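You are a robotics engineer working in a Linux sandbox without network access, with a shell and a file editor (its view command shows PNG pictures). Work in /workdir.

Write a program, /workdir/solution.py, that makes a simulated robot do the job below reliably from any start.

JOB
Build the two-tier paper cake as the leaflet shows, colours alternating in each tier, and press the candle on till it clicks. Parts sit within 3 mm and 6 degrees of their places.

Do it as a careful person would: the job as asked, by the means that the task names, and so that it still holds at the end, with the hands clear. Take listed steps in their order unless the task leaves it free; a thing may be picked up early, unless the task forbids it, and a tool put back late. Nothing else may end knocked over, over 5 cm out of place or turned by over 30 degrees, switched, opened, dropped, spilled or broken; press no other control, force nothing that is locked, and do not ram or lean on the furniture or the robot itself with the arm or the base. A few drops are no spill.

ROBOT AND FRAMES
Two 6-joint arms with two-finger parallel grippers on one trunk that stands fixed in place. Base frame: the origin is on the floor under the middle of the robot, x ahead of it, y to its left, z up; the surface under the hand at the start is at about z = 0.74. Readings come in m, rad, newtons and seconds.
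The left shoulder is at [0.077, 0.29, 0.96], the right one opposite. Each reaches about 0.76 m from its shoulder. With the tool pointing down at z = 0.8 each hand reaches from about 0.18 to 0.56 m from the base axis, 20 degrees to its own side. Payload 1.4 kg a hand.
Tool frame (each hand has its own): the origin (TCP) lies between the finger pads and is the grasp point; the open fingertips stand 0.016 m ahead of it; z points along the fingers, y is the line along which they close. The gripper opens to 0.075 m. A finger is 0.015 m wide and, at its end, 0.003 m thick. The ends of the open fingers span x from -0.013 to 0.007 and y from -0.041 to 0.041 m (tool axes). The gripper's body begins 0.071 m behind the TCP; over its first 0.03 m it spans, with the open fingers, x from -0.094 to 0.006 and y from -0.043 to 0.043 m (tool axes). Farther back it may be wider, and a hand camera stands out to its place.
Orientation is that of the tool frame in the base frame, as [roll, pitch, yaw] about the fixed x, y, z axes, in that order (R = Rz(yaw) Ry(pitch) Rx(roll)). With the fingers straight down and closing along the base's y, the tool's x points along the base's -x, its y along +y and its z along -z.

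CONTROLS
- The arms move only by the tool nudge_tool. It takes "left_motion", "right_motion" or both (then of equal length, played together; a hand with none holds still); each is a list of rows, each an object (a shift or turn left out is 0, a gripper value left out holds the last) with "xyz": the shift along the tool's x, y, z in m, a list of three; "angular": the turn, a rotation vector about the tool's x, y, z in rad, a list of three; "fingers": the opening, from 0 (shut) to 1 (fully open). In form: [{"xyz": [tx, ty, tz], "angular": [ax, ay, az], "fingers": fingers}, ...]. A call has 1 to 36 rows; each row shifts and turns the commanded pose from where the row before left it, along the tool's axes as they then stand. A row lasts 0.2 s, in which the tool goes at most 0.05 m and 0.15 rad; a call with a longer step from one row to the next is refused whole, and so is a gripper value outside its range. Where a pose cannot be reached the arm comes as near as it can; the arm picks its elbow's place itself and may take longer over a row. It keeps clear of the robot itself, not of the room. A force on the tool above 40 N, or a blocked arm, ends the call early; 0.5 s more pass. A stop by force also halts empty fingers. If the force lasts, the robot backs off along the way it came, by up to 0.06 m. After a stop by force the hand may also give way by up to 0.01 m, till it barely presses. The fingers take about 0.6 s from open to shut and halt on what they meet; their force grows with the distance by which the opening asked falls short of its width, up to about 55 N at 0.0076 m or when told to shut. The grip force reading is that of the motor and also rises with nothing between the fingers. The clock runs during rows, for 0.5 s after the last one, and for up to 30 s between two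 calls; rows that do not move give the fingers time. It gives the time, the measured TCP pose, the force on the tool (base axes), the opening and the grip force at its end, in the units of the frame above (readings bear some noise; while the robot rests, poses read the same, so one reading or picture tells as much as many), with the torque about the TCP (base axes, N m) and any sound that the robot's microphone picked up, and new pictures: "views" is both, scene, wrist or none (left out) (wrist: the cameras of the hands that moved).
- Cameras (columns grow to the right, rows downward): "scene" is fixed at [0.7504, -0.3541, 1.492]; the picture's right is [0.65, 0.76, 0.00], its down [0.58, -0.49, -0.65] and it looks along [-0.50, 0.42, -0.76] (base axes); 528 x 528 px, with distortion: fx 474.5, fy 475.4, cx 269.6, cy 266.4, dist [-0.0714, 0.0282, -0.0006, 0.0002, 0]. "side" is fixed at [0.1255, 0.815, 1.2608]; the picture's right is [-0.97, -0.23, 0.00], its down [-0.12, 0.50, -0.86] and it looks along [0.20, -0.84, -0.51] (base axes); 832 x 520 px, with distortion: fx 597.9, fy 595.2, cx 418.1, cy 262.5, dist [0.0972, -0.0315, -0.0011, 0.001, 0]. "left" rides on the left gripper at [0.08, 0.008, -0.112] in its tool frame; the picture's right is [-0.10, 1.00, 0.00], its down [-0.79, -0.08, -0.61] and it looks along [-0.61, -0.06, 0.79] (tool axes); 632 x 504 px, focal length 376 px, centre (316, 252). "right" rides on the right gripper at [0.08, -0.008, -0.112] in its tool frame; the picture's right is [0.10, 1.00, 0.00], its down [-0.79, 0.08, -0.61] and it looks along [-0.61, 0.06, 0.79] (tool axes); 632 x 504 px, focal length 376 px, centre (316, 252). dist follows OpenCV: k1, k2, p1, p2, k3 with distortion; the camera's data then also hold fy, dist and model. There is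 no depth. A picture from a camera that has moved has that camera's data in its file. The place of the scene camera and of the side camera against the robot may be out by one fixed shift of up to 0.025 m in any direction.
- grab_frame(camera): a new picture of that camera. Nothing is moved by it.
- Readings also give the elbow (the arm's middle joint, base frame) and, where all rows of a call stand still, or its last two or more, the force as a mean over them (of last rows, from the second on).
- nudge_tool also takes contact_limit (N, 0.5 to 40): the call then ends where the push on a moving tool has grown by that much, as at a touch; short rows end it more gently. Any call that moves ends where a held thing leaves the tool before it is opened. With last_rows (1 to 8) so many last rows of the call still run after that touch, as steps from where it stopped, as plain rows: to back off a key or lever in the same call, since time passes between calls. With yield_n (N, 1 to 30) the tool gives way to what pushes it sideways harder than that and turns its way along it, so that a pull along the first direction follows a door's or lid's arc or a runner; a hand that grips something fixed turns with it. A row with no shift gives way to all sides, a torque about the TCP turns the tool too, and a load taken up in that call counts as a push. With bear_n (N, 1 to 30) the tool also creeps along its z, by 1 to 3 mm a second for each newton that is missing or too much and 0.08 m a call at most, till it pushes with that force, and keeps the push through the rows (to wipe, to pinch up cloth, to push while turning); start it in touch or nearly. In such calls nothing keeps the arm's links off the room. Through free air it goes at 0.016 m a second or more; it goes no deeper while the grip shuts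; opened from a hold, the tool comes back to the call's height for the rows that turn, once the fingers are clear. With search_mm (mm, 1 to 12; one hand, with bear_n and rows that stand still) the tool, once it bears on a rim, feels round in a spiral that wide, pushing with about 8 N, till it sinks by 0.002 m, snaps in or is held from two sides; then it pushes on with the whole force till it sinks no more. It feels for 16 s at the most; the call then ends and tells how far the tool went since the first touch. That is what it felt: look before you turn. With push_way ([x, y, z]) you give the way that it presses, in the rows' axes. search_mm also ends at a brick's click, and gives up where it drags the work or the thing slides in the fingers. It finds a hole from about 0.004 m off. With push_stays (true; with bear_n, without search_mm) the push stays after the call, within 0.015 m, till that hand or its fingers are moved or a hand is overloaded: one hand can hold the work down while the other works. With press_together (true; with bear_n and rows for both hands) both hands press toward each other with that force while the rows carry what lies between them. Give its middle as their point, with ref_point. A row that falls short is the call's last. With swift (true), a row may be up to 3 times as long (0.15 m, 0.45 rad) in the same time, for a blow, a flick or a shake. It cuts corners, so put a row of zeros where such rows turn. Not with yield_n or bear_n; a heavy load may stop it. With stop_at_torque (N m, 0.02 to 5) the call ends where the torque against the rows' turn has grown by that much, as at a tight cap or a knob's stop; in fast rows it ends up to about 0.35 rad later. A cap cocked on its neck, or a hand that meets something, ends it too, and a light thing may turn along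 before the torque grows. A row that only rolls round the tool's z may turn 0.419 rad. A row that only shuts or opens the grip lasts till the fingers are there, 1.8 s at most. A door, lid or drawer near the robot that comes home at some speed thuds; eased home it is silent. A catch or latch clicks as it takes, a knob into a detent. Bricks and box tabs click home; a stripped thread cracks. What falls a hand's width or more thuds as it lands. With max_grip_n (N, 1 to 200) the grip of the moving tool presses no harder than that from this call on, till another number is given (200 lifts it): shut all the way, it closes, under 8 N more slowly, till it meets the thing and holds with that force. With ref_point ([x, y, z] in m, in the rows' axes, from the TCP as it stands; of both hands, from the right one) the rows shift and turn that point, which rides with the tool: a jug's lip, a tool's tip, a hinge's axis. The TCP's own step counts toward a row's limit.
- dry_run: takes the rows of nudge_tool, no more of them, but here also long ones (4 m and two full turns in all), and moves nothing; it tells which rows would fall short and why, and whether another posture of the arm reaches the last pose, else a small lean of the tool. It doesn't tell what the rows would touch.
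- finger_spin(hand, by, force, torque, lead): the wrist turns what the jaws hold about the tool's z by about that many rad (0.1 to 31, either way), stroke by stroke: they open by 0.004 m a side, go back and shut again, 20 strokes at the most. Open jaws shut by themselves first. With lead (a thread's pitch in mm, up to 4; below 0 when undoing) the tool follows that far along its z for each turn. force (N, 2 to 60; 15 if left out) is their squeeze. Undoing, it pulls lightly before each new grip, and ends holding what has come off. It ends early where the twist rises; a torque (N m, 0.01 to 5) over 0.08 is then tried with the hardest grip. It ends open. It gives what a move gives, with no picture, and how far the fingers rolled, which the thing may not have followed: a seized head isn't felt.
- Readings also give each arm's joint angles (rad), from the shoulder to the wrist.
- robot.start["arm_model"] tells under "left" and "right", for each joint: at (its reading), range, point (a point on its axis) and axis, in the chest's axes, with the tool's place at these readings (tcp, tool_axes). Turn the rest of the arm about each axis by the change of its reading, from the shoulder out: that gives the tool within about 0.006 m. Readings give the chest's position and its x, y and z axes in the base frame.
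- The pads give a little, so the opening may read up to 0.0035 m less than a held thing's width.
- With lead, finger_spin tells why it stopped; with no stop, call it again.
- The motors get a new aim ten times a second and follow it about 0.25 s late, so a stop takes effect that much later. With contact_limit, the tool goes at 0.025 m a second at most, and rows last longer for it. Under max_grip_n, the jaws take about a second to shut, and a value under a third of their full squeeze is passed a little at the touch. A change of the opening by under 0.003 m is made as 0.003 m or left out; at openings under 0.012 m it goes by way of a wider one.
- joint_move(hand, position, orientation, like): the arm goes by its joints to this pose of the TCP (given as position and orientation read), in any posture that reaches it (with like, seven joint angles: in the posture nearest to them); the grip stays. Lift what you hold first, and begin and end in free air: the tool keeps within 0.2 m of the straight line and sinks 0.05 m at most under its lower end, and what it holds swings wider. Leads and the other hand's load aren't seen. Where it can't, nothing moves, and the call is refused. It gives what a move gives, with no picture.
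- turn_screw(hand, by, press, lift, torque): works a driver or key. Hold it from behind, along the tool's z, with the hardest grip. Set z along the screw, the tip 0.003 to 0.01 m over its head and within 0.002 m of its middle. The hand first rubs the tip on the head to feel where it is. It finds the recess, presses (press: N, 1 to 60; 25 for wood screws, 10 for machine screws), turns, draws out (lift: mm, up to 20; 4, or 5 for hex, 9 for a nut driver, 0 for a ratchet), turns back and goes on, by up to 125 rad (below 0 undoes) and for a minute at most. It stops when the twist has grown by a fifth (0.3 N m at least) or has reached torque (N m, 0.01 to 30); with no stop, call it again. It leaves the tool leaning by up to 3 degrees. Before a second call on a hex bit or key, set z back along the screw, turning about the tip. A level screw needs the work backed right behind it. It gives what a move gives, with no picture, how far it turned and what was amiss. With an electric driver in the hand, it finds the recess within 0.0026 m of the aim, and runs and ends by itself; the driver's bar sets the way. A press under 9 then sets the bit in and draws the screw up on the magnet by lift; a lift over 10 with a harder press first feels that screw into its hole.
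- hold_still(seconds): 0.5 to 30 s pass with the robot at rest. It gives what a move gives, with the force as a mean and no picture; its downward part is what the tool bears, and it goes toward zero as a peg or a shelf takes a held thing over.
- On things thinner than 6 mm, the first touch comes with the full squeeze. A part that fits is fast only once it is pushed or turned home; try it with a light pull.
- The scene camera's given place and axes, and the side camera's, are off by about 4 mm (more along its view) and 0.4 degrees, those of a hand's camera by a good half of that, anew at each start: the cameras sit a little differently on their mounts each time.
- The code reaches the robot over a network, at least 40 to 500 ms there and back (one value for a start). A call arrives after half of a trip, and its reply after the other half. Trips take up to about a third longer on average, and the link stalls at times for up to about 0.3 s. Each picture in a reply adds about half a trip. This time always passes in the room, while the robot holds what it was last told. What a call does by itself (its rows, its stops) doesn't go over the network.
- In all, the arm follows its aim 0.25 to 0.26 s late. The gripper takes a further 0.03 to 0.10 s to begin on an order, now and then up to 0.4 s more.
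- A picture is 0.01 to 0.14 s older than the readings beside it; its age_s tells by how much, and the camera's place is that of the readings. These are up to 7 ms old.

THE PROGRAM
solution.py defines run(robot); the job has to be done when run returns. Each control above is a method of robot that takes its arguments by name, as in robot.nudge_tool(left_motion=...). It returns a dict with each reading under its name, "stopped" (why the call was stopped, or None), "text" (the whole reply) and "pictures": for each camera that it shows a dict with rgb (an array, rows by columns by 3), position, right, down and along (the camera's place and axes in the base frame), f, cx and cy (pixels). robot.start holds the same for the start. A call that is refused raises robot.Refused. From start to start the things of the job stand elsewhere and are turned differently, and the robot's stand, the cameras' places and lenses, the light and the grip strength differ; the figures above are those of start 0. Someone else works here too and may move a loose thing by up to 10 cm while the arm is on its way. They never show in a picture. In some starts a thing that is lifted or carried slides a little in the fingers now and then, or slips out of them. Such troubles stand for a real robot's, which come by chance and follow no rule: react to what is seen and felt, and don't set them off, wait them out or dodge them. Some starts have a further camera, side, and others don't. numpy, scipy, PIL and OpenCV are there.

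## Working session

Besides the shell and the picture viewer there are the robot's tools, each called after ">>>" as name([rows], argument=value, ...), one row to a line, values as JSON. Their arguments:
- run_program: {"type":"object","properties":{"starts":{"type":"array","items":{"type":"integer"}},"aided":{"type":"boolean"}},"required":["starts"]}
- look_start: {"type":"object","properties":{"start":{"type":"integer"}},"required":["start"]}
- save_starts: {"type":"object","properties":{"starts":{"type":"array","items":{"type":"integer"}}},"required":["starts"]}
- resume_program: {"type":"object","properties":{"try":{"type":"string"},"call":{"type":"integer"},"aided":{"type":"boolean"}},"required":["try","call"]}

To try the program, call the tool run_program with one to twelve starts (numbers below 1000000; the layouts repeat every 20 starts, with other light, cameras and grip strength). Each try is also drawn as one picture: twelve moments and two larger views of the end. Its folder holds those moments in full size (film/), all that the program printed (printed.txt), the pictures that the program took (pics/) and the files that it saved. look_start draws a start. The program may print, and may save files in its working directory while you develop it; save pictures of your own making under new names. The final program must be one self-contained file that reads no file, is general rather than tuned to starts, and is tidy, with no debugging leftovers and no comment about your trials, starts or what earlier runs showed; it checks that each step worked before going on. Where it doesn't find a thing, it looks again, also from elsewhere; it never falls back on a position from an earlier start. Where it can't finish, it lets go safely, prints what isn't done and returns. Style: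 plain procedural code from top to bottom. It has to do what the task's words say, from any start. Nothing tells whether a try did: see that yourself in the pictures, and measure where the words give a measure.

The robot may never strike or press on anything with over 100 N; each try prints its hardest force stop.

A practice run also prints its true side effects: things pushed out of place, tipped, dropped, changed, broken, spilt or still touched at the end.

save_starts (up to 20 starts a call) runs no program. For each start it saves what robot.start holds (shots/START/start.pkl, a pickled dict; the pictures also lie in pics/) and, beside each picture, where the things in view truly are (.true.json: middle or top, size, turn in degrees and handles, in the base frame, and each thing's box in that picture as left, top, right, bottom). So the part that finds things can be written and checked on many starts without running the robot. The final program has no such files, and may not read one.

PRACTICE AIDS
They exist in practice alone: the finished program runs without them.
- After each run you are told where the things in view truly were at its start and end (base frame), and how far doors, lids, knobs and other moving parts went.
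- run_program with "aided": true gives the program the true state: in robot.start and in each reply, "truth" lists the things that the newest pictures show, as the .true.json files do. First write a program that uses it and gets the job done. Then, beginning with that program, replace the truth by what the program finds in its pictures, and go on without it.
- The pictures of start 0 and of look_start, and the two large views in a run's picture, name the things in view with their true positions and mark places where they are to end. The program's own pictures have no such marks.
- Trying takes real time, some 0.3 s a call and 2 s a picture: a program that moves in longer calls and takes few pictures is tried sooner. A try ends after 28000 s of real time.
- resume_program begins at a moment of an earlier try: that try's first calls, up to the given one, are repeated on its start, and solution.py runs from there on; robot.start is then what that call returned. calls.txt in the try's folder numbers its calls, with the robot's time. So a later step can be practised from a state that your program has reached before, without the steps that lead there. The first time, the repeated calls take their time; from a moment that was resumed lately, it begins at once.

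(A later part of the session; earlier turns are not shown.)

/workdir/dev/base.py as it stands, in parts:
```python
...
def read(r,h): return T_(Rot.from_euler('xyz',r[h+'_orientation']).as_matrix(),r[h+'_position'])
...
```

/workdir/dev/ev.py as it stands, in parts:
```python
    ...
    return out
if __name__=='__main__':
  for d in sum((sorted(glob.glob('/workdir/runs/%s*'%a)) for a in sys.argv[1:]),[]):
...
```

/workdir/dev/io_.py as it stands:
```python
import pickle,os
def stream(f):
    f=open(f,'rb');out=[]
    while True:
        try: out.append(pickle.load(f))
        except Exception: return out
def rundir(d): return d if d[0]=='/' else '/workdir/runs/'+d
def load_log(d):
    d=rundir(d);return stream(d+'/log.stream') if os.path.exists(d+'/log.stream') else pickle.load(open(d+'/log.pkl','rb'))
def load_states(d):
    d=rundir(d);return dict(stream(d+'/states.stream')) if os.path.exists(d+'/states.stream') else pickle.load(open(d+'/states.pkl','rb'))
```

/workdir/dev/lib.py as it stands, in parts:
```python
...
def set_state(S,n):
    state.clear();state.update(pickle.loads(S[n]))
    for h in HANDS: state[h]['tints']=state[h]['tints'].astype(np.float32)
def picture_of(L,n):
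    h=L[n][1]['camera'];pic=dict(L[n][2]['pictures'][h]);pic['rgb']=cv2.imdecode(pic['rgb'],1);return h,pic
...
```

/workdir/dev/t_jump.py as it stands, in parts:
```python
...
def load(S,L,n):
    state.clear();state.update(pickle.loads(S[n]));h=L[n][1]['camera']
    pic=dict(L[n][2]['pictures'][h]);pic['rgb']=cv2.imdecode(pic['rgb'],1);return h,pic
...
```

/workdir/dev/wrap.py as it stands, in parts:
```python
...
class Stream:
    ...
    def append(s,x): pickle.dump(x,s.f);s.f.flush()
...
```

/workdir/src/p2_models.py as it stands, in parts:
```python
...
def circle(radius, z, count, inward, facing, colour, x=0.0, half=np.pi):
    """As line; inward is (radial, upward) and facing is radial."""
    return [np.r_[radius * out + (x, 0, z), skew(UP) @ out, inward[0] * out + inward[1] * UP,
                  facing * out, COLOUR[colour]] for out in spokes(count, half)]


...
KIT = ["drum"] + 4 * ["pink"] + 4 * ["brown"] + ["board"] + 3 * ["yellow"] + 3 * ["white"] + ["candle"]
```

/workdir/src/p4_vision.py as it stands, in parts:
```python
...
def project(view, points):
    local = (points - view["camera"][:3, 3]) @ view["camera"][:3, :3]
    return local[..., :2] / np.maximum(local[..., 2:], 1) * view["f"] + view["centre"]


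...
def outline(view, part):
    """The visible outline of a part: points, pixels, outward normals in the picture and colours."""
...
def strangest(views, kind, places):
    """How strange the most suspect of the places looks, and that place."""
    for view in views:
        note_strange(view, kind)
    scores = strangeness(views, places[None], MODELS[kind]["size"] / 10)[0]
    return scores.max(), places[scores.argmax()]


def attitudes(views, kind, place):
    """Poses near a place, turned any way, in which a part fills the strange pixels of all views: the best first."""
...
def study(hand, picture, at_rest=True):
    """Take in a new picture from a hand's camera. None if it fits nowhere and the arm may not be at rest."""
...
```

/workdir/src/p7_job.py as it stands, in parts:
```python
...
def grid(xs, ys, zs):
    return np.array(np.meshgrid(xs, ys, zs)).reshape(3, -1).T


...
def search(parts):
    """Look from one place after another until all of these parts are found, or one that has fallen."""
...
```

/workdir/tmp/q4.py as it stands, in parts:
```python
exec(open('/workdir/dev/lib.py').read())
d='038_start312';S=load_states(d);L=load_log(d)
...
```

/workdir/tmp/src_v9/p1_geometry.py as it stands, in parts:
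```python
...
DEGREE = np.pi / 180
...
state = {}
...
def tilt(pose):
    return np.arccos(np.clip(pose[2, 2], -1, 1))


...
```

```bash
cd /workdir && cat dev/wrap.py && cat dev/x_toss.py && cat dev/t_toss.py && cat dev/lib.py && cat dev/mk.sh && ls runs/039_start331 | head -20
```

```text
# ---- development wrapper
import pickle,time,json,glob,sys,os,traceback
exec(open('/workdir/dev/show.py').read())
np.set_printoptions(precision=2,suppress=True,linewidth=200)
TRACE=open('trace.txt','w')
class Stream:
    def __init__(s,name): s.f=open(name,'wb')
    def append(s,x): pickle.dump(x,s.f);s.f.flush()
    def __setitem__(s,k,x): s.append((k,x))
LOG=Stream('log.stream')
def P(*a,loud=False):
    t='%4d %6.1f '%(state['robot'].n,state['reply'].get('time_s',0))+' '.join(map(str,a));print(t,file=TRACE,flush=True)
    if loud: print(t[:160])
class Spy:
    def __init__(s,robot): s.r=robot;s.start=robot.start;s.Refused=robot.Refused;s.n=0;s.states=Stream('states.stream');LOG.append(('start',{},s.pack(robot.start)))
    def pack(s,r): return {**r,'pictures':{k:{**p,'rgb':cv2.imencode('.png',p['rgb'])[1]} for k,p in (r.get('pictures') or {}).items()}}
    def __getattr__(s,name):
        def call(**kw):
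            r=getattr(s.r,name)(**kw);s.n+=1;LOG.append((name,kw,s.pack(r)))
            extra=[l for l in r['text'].split('\n') if l and not l.startswith(('left_','right_','time_s','chest','left joints','right joints'))]
            if name=='dry_run':
                if 'short' in r['text']: P('dry',r['text'][-150:].replace('\n',' '))
            elif (extra and name!='grab_frame') or r.get('stopped'): P('!!',name,r.get('stopped'),extra)
            return r
        return call
def plain(): return pickle.dumps({k:({**v,'pictures':{}} if k=='reply' else {**v,'tints':v['tints'].astype(np.float16)} if k in HANDS else v) for k,v in state.items() if k!='robot'})
_study=study
def study(hand,picture,*a):
    n=state['robot'].n;state['robot'].states[n]=plain()
    v=_study(hand,picture,*a)
    if v is None: P('RELOOK');return None
    cv2.imwrite('v%04d.jpg'%n,draw(v,picture['rgb']),[1,85]);held=held_by(hand)
    P('look',hand,matches(),'' if not held else 'held %s %s'%(held['pose'][:3,3].round(1),np.degrees(rotation_vector(held['pose'])).round(1)))
    return v
def miss_of(hand,goal,point=NONE):
    t=tool_now(hand);return np.r_[carried(t,point)-carried(goal,point),np.degrees(rotation_vector(t@inv(goal)))].round(1)
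def idx(part): return [q is part for q in state['parts']].index(True)
_glide=glide
def glide(hand,goal,*a,**k):
    ok=_glide(hand,goal,*a,**k);P('glide z%.0f'%goal[2,3],miss_of(hand,goal),'F',state['reply'][hand+'_wrist_force'],'gap %.1f'%gap_now(hand));return ok
_travel=travel
def travel(hand,goal,*a,**k):
    ok=_travel(hand,goal,*a,**k);P('travel',hand,goal[:3,3].round(0),miss_of(hand,goal),'q',joints_now(hand));return ok
_settle=settle
def settle(hand,goal,point=NONE,*a,**k):
    n=state['robot'].n;ok=_settle(hand,goal,point,*a,**k);P('settle',ok,state['robot'].n-n,miss_of(hand,goal,point));return ok
_plan=plan
def plan(*a):
    state['robot'].states['plan%d'%state['robot'].n]=plain()
    t=time.process_time();w=_plan(*a)
    P('PLAN',None if not w else '%s %s#%d seat %s lean %.0f spin %.0f cost %.2f'%(w['hand'],w['part']['kind'],idx(w['part']),w['seat'],np.degrees(np.arcsin(w['grasp'][2,0])),w['spin']/DEGREE,w.get('cost',-1)),'' if not w or not lies(w['part']) else 'UPRIGHT width %.0f tool %.0f -> %.0f part %.0f -> %.0f at %s'%(w['width'],180-tilt(w['source']@w['grasp'])/DEGREE,180-tilt(w['goal']@w['grasp'])/DEGREE,tilt(w['source'])/DEGREE,tilt(w['goal'])/DEGREE,w['goal'][:3,3].round(0)),'cpu %.1f'%(time.process_time()-t));return w
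_pick_up=pick_up
def pick_up(way):
    ok=_pick_up(way);P('PICK',ok,'gap %.1f'%gap_now(way['hand']),state['reply'][way['hand']+'_grasp_force']);return ok
def seated_line():
    if not seated(): return
    o=[(idx(p),*offset_of(p,seat_pose(p['kind'],p['seat'],True))) for p in seated()]
    P('SEATED',' '.join('%d:%.1f/%.1f'%(i,norm(s),t/DEGREE) for i,s,t in o),'misfits',[idx(p) for p in seated() if misfit(p)>1])
_carry=carry
def carry(way):
    _carry(way);seated_line()
_inspect=inspect
def inspect(tier,limit):
    P('INSPECT');n=len(seated());_inspect(tier,limit);seated_line()
    if len(seated())<n: P('UNSEATED')
_run=run
def run(robot):
    spy=Spy(robot);t=time.process_time()
    try: _run(spy)
    except Exception: P(traceback.format_exc());print(traceback.format_exc()[-300:])
    import resource;print('calls',spy.n,'cpu %.0f'%(time.process_time()-t),'MB',resource.getrusage(0).ru_maxrss//1024);spy.states['end']=plain()
_outer_rise=outer_rise
def outer_rise(part,goal):
    r=_outer_rise(part,goal);P('RISE %s %.1f'%(part['kind'],r),offset_of(part,goal)[0].round(1));return r
_look_round=look_round
def look_round(part,place):
    t=time.process_time();P('ROUND',idx(part),place);_look_round(part,place)
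    P('FOUND' if not part['doubt'] else 'NOTFOUND',part['match'],*([] if part['doubt'] else [middle_of(part).round(0),'tilt %.0f'%(tilt(part['pose'])/DEGREE),'down',-part['pose'][2,:3]]),'cpu %.1f'%(time.process_time()-t))
_turn_board=turn_board
def turn_board(h):
    P('TURN %.1f'%(twist_of_tiers()/DEGREE));_turn_board(h);P('TURNED %.1f'%(twist_of_tiers()/DEGREE))
_trim=trim
def trim(way):
    seated_line();P('TRIM',idx(way['part']),way['hand'],*[np.round(v,2) for v in offset_of(way['part'],seat_pose(way['part']['kind'],way['seat'],True))]);_trim(way)


# dev only: tip a held part over and drop it, to practise the recovery
TOSS={}
TOSS_KINDS=['pink','brown','yellow','white','candle']
def rng_():
    if 'rng' not in TOSS: TOSS['rng']=np.random.default_rng(int(state['robot'].start['pictures']['left']['rgb'].sum()))
    return TOSS['rng']
def toss(way):
    hand,part,rng=way['hand'],way['part'],rng_();arm=state[hand];model=MODELS[part['kind']]
    pts=np.vstack([gripper_points(40),carried(part['pose'],model['edges'][:,:3])]);cyl=obstacles(hand)
    want=rng.choice([75,95,125])
    for i in range(6000):
        p=np.r_[rng.uniform(280,620),rng.uniform(-280,440),rng.uniform(790,830+i/40)]
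        if cv2.pointPolygonTest(state['tray'],tuple(p[:2]),True)<25 or norm((p-middle_of(only('drum')))[:2])<120: continue
        tool=tool_pose(p,rng.uniform(-3.1,3.1),rng.uniform(-1.9,1.9))
        if abs(tilt(tool@part['pose'])/DEGREE-want)>12+i/200 or tool_cost(arm,tool,30,pts,cyl)==np.inf or not reaches(hand,tool): continue
        break
    else: return P('NO TOSS',loud=True)
    travel(hand,tool)
    P('TOSS',part['kind'],idx(part),middle_of(part).round(0),'tilt %.0f'%(tilt(pose_of(part))/DEGREE))
    set_fingers(hand,50)
    back_off(way)
def build():
    link_arms();recentre();search(state['parts']);state['phase']=0
    kinds=list(rng_().permutation(TOSS_KINDS))[:3]
    for kind in kinds:
        parts=[p for p in state['parts'] if p['kind']==kind and not p['doubt']]
        part=parts[rng_().integers(len(parts))];way=way_in_place(part)
        try:
            if way is None or not pick_up(way): continue
            toss(way)
        except RuntimeError: back_off(way)
        for i in range(5):
            search([part])
            if part['doubt']: break
            if not lies(part): break
            way=plan([part],[0])
            if way is None: break
            carry(way)
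        P('RESULT',kind,'doubt' if part['doubt'] else 'tilt %.0f'%(tilt(part['pose'])/DEGREE),'carries',i,loud=True)
    for p in state['parts'][1:]: p['seat']=None
    return 'test'
# t_toss.py prefix : events of toss runs with the truth of tilted or raised things
exec(open('/workdir/dev/io_.py').read())
import sys,glob,re,numpy as np
for d in sorted(glob.glob('/workdir/runs/%s*'%sys.argv[1])):
    L=load_log(d);print('==',d[-12:]);last=None;rounds=0
    for line in open(d+'/trace.txt'):
        if re.search('TOSS|ROUND|FOUND|RESULT|UPRIGHT|PLAN None|PICK False|!!|Error',line):
            try: n=int(line.split()[0])
            except ValueError: print(line[:100]);continue
            if 'ROUND' in line: place=line.split(None,4)[4].strip();continue
            if 'NOTFOUND' in line:
                rounds+=1
                if rounds>3: continue
            if 'TOSS' in line: rounds=0
            T=[t for k in range(max(n-6,0),n+1) for t in L[k][2].get('truth',[]) if L[k][0]=='grab_frame' and k==max(j for j in range(n+1) if L[j][0]=='grab_frame')]
            odd=['%s %s t%d'%(t['name'].split()[1][:3],(np.array(t['centre'])*1e3).astype(int),t['tilt']) for t in T if (t['tilt']>9 or t['foot_top_z'][0]>0.76) and t['centre'][2]<0.83] if 'FOUND' in line or 'RESULT' in line else []
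            print(re.sub(r'(\.\d\d)\d+',r'\1',re.sub(' +',' ',line.strip()))[:150],place if 'NOTF' in line else '','TRUE' if odd else '',*odd)
import pickle,time,json,glob,sys,os
exec(compile(''.join(open(f).read() for f in sorted(glob.glob('/workdir/src/p*.py'))),'/workdir/tmp/all.py','exec'))
open('/workdir/tmp/all.py','w').write(''.join(open(f).read() for f in sorted(glob.glob('/workdir/src/p*.py'))))
exec(open('/workdir/dev/show.py').read())
_tray_tint=tray_tint
def tray_tint(arm,tint): return _tray_tint(arm,tint) if 'tints' in arm else (arm['teal'][:3]/arm['teal'][3]).astype(np.float32)
exec(open('/workdir/dev/io_.py').read())
def set_state(S,n):
    state.clear();state.update(pickle.loads(S[n]))
    for h in HANDS: state[h]['tints']=state[h]['tints'].astype(np.float32)
def picture_of(L,n):
    h=L[n][1]['camera'];pic=dict(L[n][2]['pictures'][h]);pic['rgb']=cv2.imdecode(pic['rgb'],1);return h,pic
def idx(part): return [q is part for q in state['parts']].index(True)
#!/bin/bash
# mk.sh [extra file]: development build of solution.py
cd /workdir; cat src/p*.py $1 dev/wrap.py > solution.py; python3 -m py_compile solution.py
calls.txt
film
film.png
log.stream
pics
printed.txt
solution.py
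states.stream
trace.txt
v0000.jpg
v0009.jpg
v0012.jpg
v0017.jpg
v0020.jpg
v0022.jpg
v0024.jpg
v0026.jpg
v0031.jpg
v0033.jpg
v0036.jpg
```

```bash
cd /workdir && grep -v "stops so far" runs/039_start331/trace.txt | grep -v "^\[" | awk '$1>=60 && $1<=112' | cut -c1-170 | head -70; cat dev/io_.py; cat dev/show.py; cat dev/m.py
```

```text
  60  133.4 travel right [ 262. -301.  964.] [-1.3  0.4  0.2  0.1  0.3  0.2] q [ 0.02 -0.06  1.97  1.31  1.56  0.04]
  61  133.4 look right 0:0.83 9:0.83 10:0.73 11:0.77 12:0.77 13:0.80 14:0.83 15:0.85 16:0.72 
  65  140.0 travel right [ 229. -199.  846.] [-1.6 -0.4  1.   0.2  0.2 -0.4] q [ 0.64  0.16  2.25  0.86  1.56 -0.08]
  66  140.0 look right 4:0.83 9:0.83 10:0.67 11:0.78 12:0.73 13:0.61 14:0.83 15:0.82 
  67  142.8 glide z813 [-0.9 -1.4 -1.1  0.1  0.2  0.1] F [1.3, -0.1, -1.2] gap 34.2
  68  142.8 look right 9:0.83 11:0.76 12:0.85 14:0.78 15:0.74 
  68  142.8 settle True 0 [-1.1 -1.3 -0.7  0.2  0.2  0.1]
  69  145.0 glide z796 [ 0.4 -0.2  0.8  0.1 -0.1 -0.2] F [-0.6, -1.1, 0.8] gap 34.2
  70  145.0 look right 9:0.82 11:0.75 12:0.85 14:0.77 15:0.70 
  70  145.0 settle True 0 [ 0.5 -0.4  0.9  0.2 -0.2 -0.2]
  72  148.2 look right 9:0.82 11:0.74 12:0.66 15:0.71 held [19.7 25.6 55.2] [-65.4 158.9  -5. ]
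  73  150.7 glide z817 [ 0.2 -0.   0.3  0.2 -0.2  0. ] F [-0.9, 0.3, 1.3] gap 18.6
  73  150.7 PICK True gap 18.6 12.1
  77  160.7 travel right [302. 255. 856.] [ 0.3 -2.  -8.5 -1.1  0.3 -0.3] q [ 1.04  0.98  1.09  0.28  0.94 -0.57]
  77  160.7 TOSS white 14 [290. 280. 826.] tilt 61
  80  167.5 glide z898 [-0.6  0.4  0.2  0.  -0.   0.1] F [3.2, 2.9, 0.7] gap 34.5
  81  167.5 look right 2:0.82 3:0.71 7:0.78 8:0.77 
  84  178.7 travel right [ 250. -360.  960.] [-0.8  0.6  0.7 -0.1 -0.2 -0.1] q [-0.23 -0.18  2.07  1.22  1.57 -0.23]
  86  182.1 travel left [272. 274. 965.] [-2.  -0.   0.3 -0.2  0.4  0. ] q [0.09 0.03 1.89 1.3  1.57 0.03]
  87  182.1 look left 0:0.83 1:0.82 2:0.85 3:0.65 4:0.84 5:0.83 6:0.67 7:0.74 8:0.71 
  87  182.1 ROUND 14 [290. 264. 765.]
  89  190.5 travel left [251. 213. 850.] [-0.8  0.6  0.6 -0.   0.5  0.1] q [ 0.62 -0.2   2.54  0.68  2.06  1.39]
  90  190.5 look left 0:0.84 1:0.78 2:0.79 3:0.52 4:0.77 5:0.78 6:0.74 7:0.63 8:0.64 
  92  196.8 travel left [332. 253. 861.] [-1.8 -0.1 -1.3 -0.2 -0.1 -0. ] q [0.15 0.65 1.62 1.24 1.56 0.04]
  93  196.8 look left 0:0.83 1:0.79 2:0.79 3:0.66 4:0.80 5:0.77 6:0.60 
  95  204.6 travel left [250. 314. 850.] [-1.4 -0.5 -1.   0.1  0.4  0.2] q [-0.32 -0.27  2.61  0.64  1.09 -1.29]
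  96  204.6 look left 0:0.78 1:0.80 2:0.79 3:0.74 4:0.79 5:0.74 6:0.48 7:0.73 9:0.65 16:0.22? 
  98  211.2 travel left [271. 259. 867.] [ 4.1 -0.7 -0.8 -0.1 -0.9  0.2] q [ 0.17 -0.04  2.33  0.7   1.59  0.07]
  99  211.2 look left 0:0.83 1:0.78 2:0.83 3:0.63 4:0.80 5:0.80 6:0.71 
  99  211.2 NOTFOUND None cpu 9.6
 101  222.4 travel left [370.  87. 962.] [-0.   1.   0.1  0.2  0.3  0.1] q [0.58 0.57 1.18 1.36 1.57 0.23]
 102  222.4 look left 0:0.81 1:0.80 9:0.83 10:0.73 16:0.73 
 102  222.4 ROUND 14 [602. -24. 765.]
 104  229.7 travel left [250. 440. 960.] [ 0.3 -0.4 -1.2  0.   0.2  0. ] q [-0.55  0.02  1.9   1.18  1.59 -0.56]
 107  237.9 travel right [570. -80. 849.] [ 8.   2.4 21.2  1.  -2.9 -0. ] q [ 0.36  0.96  0.88  0.85  1.21 -0.76]
 108  237.9 look right 0:0.82 1:0.82 2:0.68 5:0.71 
 109  243.0 travel right [549. -31. 855.] [-0.3 -0.5 -2.6  0.1  0.2  0.5] q [0.52 1.03 0.78 0.89 1.66 0.22]
 110  243.0 look right  
 111  245.4 travel right [549. -31. 855.] [ 2.7  1.6  1.4  0.4 -0.3 -0.1] q [0.53 1.05 0.74 0.91 1.66 0.23]
 112  245.4 look right  
 112  245.4 NOTFOUND None cpu 6.1
import pickle,os
def stream(f):
    f=open(f,'rb');out=[]
    while True:
        try: out.append(pickle.load(f))
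        except Exception: return out
def rundir(d): return d if d[0]=='/' else '/workdir/runs/'+d
def load_log(d):
    d=rundir(d);return stream(d+'/log.stream') if os.path.exists(d+'/log.stream') else pickle.load(open(d+'/log.pkl','rb'))
def load_states(d):
    d=rundir(d);return dict(stream(d+'/states.stream')) if os.path.exists(d+'/states.stream') else pickle.load(open(d+'/states.pkl','rb'))
np.set_printoptions(precision=2,suppress=True,linewidth=170)
def draw(view,rgb,k=2):
    im=cv2.resize(rgb[:,:,::-1],None,fx=k,fy=k,interpolation=cv2.INTER_CUBIC);aim(view)
    fingers=[{"kind":kind,"hand":view['hand'],"pose":frame((0,side*view["gap"]/2,0))} for kind,side in(("finger+",1),("finger-",-1))]
    for p in known_parts()+fingers:
        if p['hand'] not in(None,view['hand']): continue
        px=outline(view,p)[1]
        for u in px: cv2.circle(im,tuple(int(v) for v in np.rint(((u+.5)*k-.5)*16)),int(8*k+2),(0,0,255) if p.get('doubt') else (0,255,0),-1,cv2.LINE_AA,4)
        if len(px) and p.get('match') is not None: cv2.putText(im,'%d:%.2f'%([q is p for q in state['parts']].index(True),p['match']),tuple(int(v) for v in px.mean(0)*k),0,.3*k,(255,0,0),k)
    return im
def truth_list(things):
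    B=[]
    for t in things:
        n=t['name'].split();R=rotation(np.radians(t['yaw'])*UP);c=np.array(t['centre'])*1e3;c[2]=t['foot_top_z'][0]*1e3
        if 'wedge' in n: B.append((n[1],frame(c-R@[48.5 if n[0]=='large' else 32,0,0],R),t['tilt']))
        elif 'drum' in n or 'board' in n: B.append(('drum' if 'drum' in n else 'board',frame(c),t['tilt']))
    return B
def truth_start(s):
    T={}
    for f in glob.glob(f'/workdir/shots/{s}/pics/*.true.json'):
        for t in json.load(open(f))['things']: T[(t['name'],tuple(t['centre']))]=t
    return truth_list([T[k] for k in sorted(T)])
def compare(B):
    "rigid fit of the estimate to the truth; residuals"
    pr=[]
    for i,p in enumerate(state['parts']):
        if p['pose'] is None or p['hand']: continue
        m=MODELS[p['kind']]['middle'];c=[(norm(carried(T,m)-middle_of(p)),j) for j,(k,T,_) in enumerate(B) if k==p['kind']]
        if c: pr.append((i,p,B[min(c)[1]][1],min(c)[0]))
    if len(pr)<2: return pr,None,None
    a=np.array([middle_of(p) for _,p,_,_ in pr]);b=np.array([carried(T,MODELS[p['kind']]['middle']) for _,p,T,_ in pr])
    a0,b0=a-a.mean(0),b-b.mean(0);th=np.arctan2((a0[:,0]*b0[:,1]-a0[:,1]*b0[:,0]).sum(),(a0[:,:2]*b0[:,:2]).sum())
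    r=a0@rotation(th*UP).T-b0
    e=np.array([np.r_[rr,0 if MODELS[p['kind']]['round'] else np.degrees(wrapped(heading(p['pose'])+th-heading(T))),np.degrees(tilt(p['pose']))] for rr,(_,p,T,_) in zip(r,pr)])
    return pr,e,np.r_[a.mean(0)-b.mean(0),np.degrees(th)]
def matches(): return ' '.join(('%d:%.2f%s'%(i,p['match'],'?'*int(p['doubt']))) for i,p in enumerate(state['parts']) if p['match'] is not None)
import sys,cv2,numpy as np,glob
# m.py run n1 n2 ... : montage of overlays
r=sys.argv[1];ims=[]
for n in sys.argv[2:]:
    im=cv2.imread(f'/workdir/runs/{r}/v{int(n):04d}.jpg')[:800,130:1134]
    im=cv2.resize(im,None,fx=.66,fy=.66,interpolation=cv2.INTER_AREA);cv2.putText(im,n,(5,20),0,.7,(0,0,255),2);ims.append(im)
c=2 if len(ims)<5 else 3
while len(ims)%c: ims.append(ims[0]*0)
cv2.imwrite('/workdir/tmp/m.png',np.vstack([np.hstack(ims[i:i+c]) for i in range(0,len(ims),c)]))
```

```bash
cd /workdir && python3 dev/m.py 039_start331 87 90 93 96 99 108 && sed -n 105,108p runs/039_start331/calls.txt | cut -c1-200
```

```text
105 229.9 s dry_run
106 237.1 s nudge_tool
107 237.9 s joint_move
108 238.1 s grab_frame
```

View /workdir/tmp/m.png

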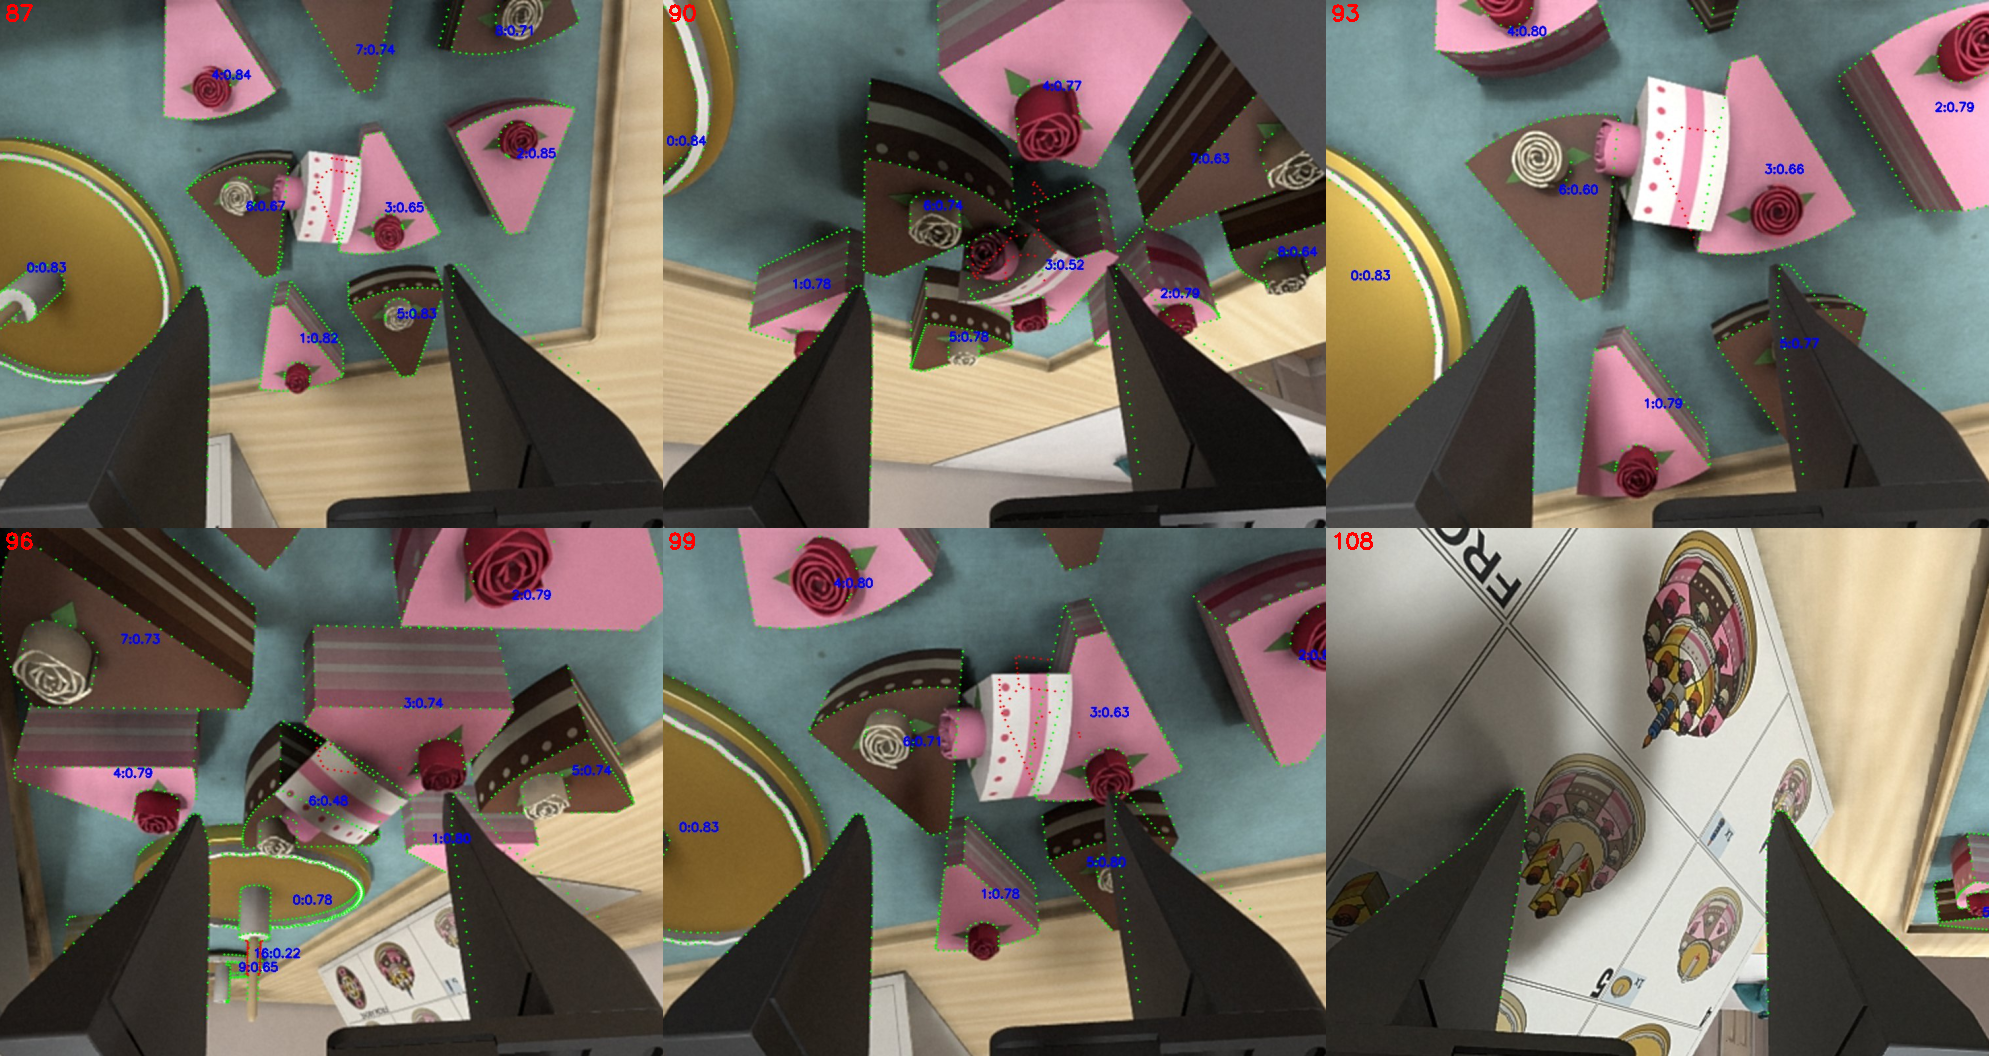

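```bash
cd /workdir && cat > dev/t_toss.py <<'EOF'
# t_toss.py prefix : events of toss runs with the truth of tilted or raised things
exec(open('/workdir/dev/io_.py').read())
import sys,glob,re,numpy as np
for d in sorted(glob.glob('/workdir/runs/%s*'%sys.argv[1])):
    L=load_log(d);print('==',d[-12:]);rounds=0;shown=0
    for line in open(d+'/trace.txt'):
        if 'stops so far' in line and not re.search('!! \w+ (?!None)',line): continue
        if re.search('TOSS|ROUND|FOUND|RESULT|UPRIGHT|PLAN None|PICK False|!!|Error',line):
            try: n=int(line.split()[0])
            except ValueError: print(line[:100]);continue
            if 'ROUND' in line: place=line.split(None,4)[4].strip();continue
            if 'NOTFOUND' in line:
                rounds+=1
                if rounds>2: continue
            if 'TOSS' in line: rounds=0
            shown+=1
            if shown>24: continue
            k=max([j for j in range(n+1) if L[j][0]=='grab_frame'] or [0]);T=L[k][2].get('truth',[])
            odd=['%s %s t%d'%(t['name'].split()[1][:3],(np.array(t['centre'])*1e3).astype(int),t['tilt']) for t in T if (t['tilt']>9 or t['foot_top_z'][0]>0.76) and t['centre'][2]<0.83 and 'leaf' not in t['name']] if 'FOUND' in line or 'RESULT' in line else []
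            print(re.sub(r'(\.\d\d)\d+',r'\1',re.sub(' +',' ',line.strip()))[:130],place if 'NOTF' in line else '','TRUE' if odd else '',*odd)
EOF
python3 dev/t_toss.py 039 | cut -c1-200; python3 - <<'EOF'
import json,glob
for s in (0,2,13):
  for f in sorted(glob.glob(f'/workdir/shots/{s}/pics/*scene.true.json')):
    for t in json.load(open(f))['things']:
        if 'wedge' not in t['name']: print(s,{k:v for k,v in t.items() if k!='box'})
EOF
```

```text
== 039_start330
53 113.4 NO TOSS  
53 113.4 RESULT brown tilt 179 carries 0  
70 151.5 TOSS yellow 11 [ 291. -173. 833.] tilt 82  
80 171.7 RESULT yellow tilt 0 carries 0  
93 192.8 !! nudge_tool None ['the left forearm leant on something, up to 17 N']  
94 200.9 !! nudge_tool None ['the left forearm leant on something, up to 5 N']  
94 201.9 TOSS pink 3 [388. 267. 840.] tilt 77  
113 250.5 NOTFOUND None cpu 9.7 [330.  72. 765.] TRUE pin [399 264 803] t90
128 288.8 NOTFOUND None cpu 9.3 [330.  16. 765.] TRUE pin [399 264 803] t90
391 1072.5 RESULT pink doubt carries 0  TRUE pin [399 262 803] t90
== 039_start331
77 160.7 TOSS white 14 [290. 280. 826.] tilt 61  
99 211.2 NOTFOUND None cpu 9.6 [290. 264. 765.] TRUE whi [287 265 785] t70
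106 229.7 !! nudge_tool stopped in row 34 (right hand): the force on the tool passed its limit at 40 N (the readings are from afte  
112 245.4 NOTFOUND None cpu 6.1 [602. -24. 765.] TRUE whi [287 265 785] t70
616 1668.1 RESULT white doubt carries 0  TRUE whi [287 265 785] t70
632 1706.0 TOSS candle 16 [ 399. -166. 839.] tilt 68  
646 1747.4 FOUND 0.69 [ 391. -166. 759.] tilt 80 down [ 0.89 -0.42 -0.18] cpu 5.9  TRUE whi [287 265 785] t70
TypeError: 'float' object is not subscriptable

== 039_start332
46 110.8 TOSS white 15 [334. 296. 808.] tilt 74  
67 163.3 NOTFOUND None cpu 9.8 [346. 312. 765.] TRUE whi [346 306 798] t37
73 186.0 NOTFOUND None cpu 4.2 [698. 288. 765.] TRUE whi [346 306 798] t37
75 198.0 RESULT white tilt 0 carries 0  TRUE whi [346 306 798] t37
90 236.0 TOSS yellow 11 [ 431. -194. 844.] tilt 76  
99 256.4 RESULT yellow tilt 0 carries 0  TRUE yel [ 473 -178  775] t17 whi [346 306 798] t37
114 297.0 TOSS brown 5 [517. -61. 959.] tilt 96  
115 297.0 !! nudge_tool None ['heard: thud']  
129 337.7 NOTFOUND None cpu 7.5 [562. -24. 765.] TRUE bro [571 -27 782] t18 yel [ 473 -178  775] t17 whi [346 306 798] t37
146 386.7 RESULT brown tilt 0 carries 0  TRUE bro [571 -27 782] t18 yel [ 473 -178  775] t17 whi [346 306 798] t37
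== 039_start333
64 160.5 TOSS white 13 [ 593. -269. 906.] tilt 92  
78 199.4 NOTFOUND None cpu 8.8 [ 602. -264.  765.] TRUE whi [ 587 -260  765] t90
98 254.5 NOTFOUND None cpu 7.6 [ 290. -128.  765.] TRUE whi [ 587 -260  765] t90
533 1449.7 RESULT white doubt carries 0  TRUE whi [ 587 -260  765] t90
545 1481.2 !! nudge_tool stopped in row 25 (left hand): the held thing left the tool; the commanded pose is now the measured one [  
783 2235.1 RESULT brown doubt carries 0  TRUE bro [555 316 794] t44 whi [ 587 -260  765] t90
811 2297.8 TOSS candle 16 [443. -91. 873.] tilt 103  
812 2297.8 !! nudge_tool None ['heard: thud']  
828 2351.7 NOTFOUND None cpu 11.0 [546. 384. 765.] TRUE bro [556 315 792] t42 whi [ 587 -260  765] t90
838 2395.2 NOTFOUND None cpu 9.9 [498. 264. 765.] TRUE bro [556 315 792] t42 whi [ 587 -260  765] t90
908 2634.4 FOUND 0.60 [ 501. -132. 752.] tilt 97 down [ 0.88 -0.45 0.12] cpu 9.6  TRUE bro [556 315 792] t42 whi [ 587 -260  765] t90
TypeError: 'float' object is not subscriptable

0 {'name': 'gold cake drum', 'centre': [0.27, 0.071, 0.804], 'size': [0.194, 0.194, 0.118], 'yaw': 4.0, 'tilt': 0, 'foot_top_z': [0.745, 0.863]}
0 {'name': 'small tier board', 'centre': [0.389, -0.231, 0.778], 'size': [0.113, 0.113, 0.051], 'yaw': -89.0, 'tilt': 0, 'foot_top_z': [0.753, 0.804]}
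2 {'name': 'gold cake drum', 'centre': [0.493, 0.075, 0.804], 'size': [0.194, 0.194, 0.118], 'yaw': -92.0, 'tilt': 0, 'foot_top_z': [0.745, 0.863]}
2 {'name': 'small tier board', 'centre': [0.557, -0.247, 0.778], 'size': [0.113, 0.113, 0.051], 'yaw': -78.0, 'tilt': 8, 'foot_top_z': [0.742, 0.814]}
13 {'name': 'gold cake drum', 'centre': [0.55, 0.11, 0.804], 'size': [0.194, 0.194, 0.118], 'yaw': -90.0, 'tilt': 0, 'foot_top_z': [0.745, 0.863]}
13 {'name': 'small tier board', 'centre': [0.622, -0.193, 0.778], 'size': [0.113, 0.113, 0.051], 'yaw': 171.0, 'tilt': 0, 'foot_top_z': [0.753, 0.804]}/workdir/dev/t_toss.py:7: SyntaxWarning: invalid escape sequence '\w'
  if 'stops so far' in line and not re.search('!! \w+ (?!None)',line): continue
```

```bash
cd /workdir && sed -i "s/re.search('!! /re.search(r'!! /" dev/t_toss.py && cat > dev/t_round.py <<'EOF'
# t_round.py : replay look_round offline -> views saved; overlay of best attitudes
exec(open('/workdir/dev/lib.py').read())
import re
def rounds_of(d):
    out=[];cur=None
    for line in open(rundir(d)+'/trace.txt'):
        w=line.split()
        if len(w)>3 and w[2]=='ROUND': cur={'part':int(w[3]),'place':np.array([float(x) for x in re.findall(r'-?\d+\.?\d*',line.split(None,4)[4])]),'looks':[],'n':int(w[0])}
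        elif cur and len(w)>2 and w[2]=='look': cur['looks'].append(int(w[0]))
        elif cur and len(w)>2 and w[2] in('FOUND','NOTFOUND'): cur['end']=int(w[0]);out.append(cur);cur=None
    return out
def cases(prefix):
    C=[]
    for d in sorted(glob.glob('/workdir/runs/%s*'%prefix)):
        L=load_log(d);S=load_states(d);seen=set()
        for r in rounds_of(d):
            if len(r['looks'])<2: continue
            kind=KIT[r['part']]
            T=[t for n in r['looks'] for t in L[n][2].get('truth',[]) if kind in t['name'] and norm(np.array(t['centre'])[:2]*1e3-r['place'][:2])<45 and (t['tilt']>9 or t['foot_top_z'][0]>0.755)]
            if kind=='candle': continue
            if T and r['part'] not in seen:
                seen.add(r['part']);C.append({**r,'run':d[-12:],'truth':T[-1],'states':{n:S[n] for n in r['looks']},'pics':{n:picture_of(L,n) for n in r['looks']}})
    return C
def replay(c):
    views=[]
    for n in c['looks']:
        set_state(c['states'],n);h,pic=c['pics'][n];v=study(h,pic);v['rgb']=pic['rgb'];views.append(v)
    return views
def overlay(view,part,poses,k=1):
    im=np.ascontiguousarray(view['rgb'][:,:,::-1]).copy();old=part['pose']
    for pose,col in zip(poses,[(0,255,0),(0,0,255),(255,0,0)]):
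        part['pose']=pose;px=outline(view,part)[1]
        for u in px: cv2.circle(im,tuple(int(v) for v in np.rint(u*16)),14,col,-1,cv2.LINE_AA,4)
    part['pose']=old;return im
if __name__=='__main__' and sys.argv[1:2]==['collect']:
    C=sum((cases(p) for p in sys.argv[3:]),[]);pickle.dump(C,open(sys.argv[2],'wb'));print([(c['run'],c['n'],KIT[c['part']],c['truth']['tilt']) for c in C])
EOF
python3 dev/t_round.py collect tmp/cases.pkl 039
cat > dev/t_r1.py <<'EOF'
exec(open('/workdir/dev/t_round.py').read())
rows=[]
for c in pickle.load(open('/workdir/tmp/cases.pkl','rb')):
    views=replay(c);part=state['parts'][c['part']];span=np.arange(-60,61,6)
    s,place=strangest(views,part['kind'],c['place']+grid(span,span,np.arange(0,90,6)))
    A=attitudes(views,part['kind'],place)
    print(c['run'],part['kind'],'truth',c['truth']['centre'],c['truth']['tilt'],'place',place,round(s,2),'tilts',[int(tilt(a)/DEGREE) for a in A[:10]])
    row=[]
    for v in views:
        im=overlay(v,part,A[:1]);st=cv2.resize(((v['strange']+1)*127).astype(np.uint8),tuple(v['size']),interpolation=cv2.INTER_NEAREST)
        u=np.clip(project(v,place).astype(int),110,v['size']-110);crop=lambda a:a[u[1]-110:u[1]+110,u[0]-110:u[0]+110]
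        row+=[crop(im),crop(np.dstack([st]*3))]
    while len(row)<8: row.append(row[0]*0)
    rows.append(np.hstack(row))
cv2.imwrite('/workdir/tmp/m.png',np.vstack(rows))
EOF
OMP_NUM_THREADS=1 python3 dev/t_r1.py
```

```text
[('039_start330', 180, 'pink', 90), ('039_start331', 87, 'white', 70), ('039_start332', 56, 'white', 37), ('039_start332', 123, 'brown', 18), ('039_start333', 70, 'white', 90), ('039_start333', 551, 'brown', 44)]
039_start330 pink truth [0.4, 0.262, 0.803] 90 place [398. 278. 795.] 0.7 tilts [110, 111, 113, 93, 73, 97, 74, 103, 46, 66]
039_start331 white truth [0.287, 0.265, 0.785] 70 place [284. 264. 807.] 0.62 tilts [55, 42, 127, 59, 60, 7, 20, 68, 58, 76]
039_start332 white truth [0.346, 0.306, 0.798] 37 place [346. 312. 777.] 0.69 tilts [120, 32, 153, 21, 19, 99, 133, 34, 113, 36]
039_start332 brown truth [0.571, -0.027, 0.782] 18 place [544. -36. 765.] 0.74 tilts [132, 131, 127, 137, 129, 49, 131, 37, 45, 109]
039_start333 white truth [0.587, -0.26, 0.765] 90 place [ 608. -264.  765.] 0.86 tilts [140, 138, 132, 145, 127, 136, 140, 141, 56, 90]
039_start333 brown truth [0.555, 0.316, 0.794] 44 place [508. 314. 795.] 0.92 tilts [132, 89, 70, 94, 79, 118, 140, 129, 48, 141]
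```

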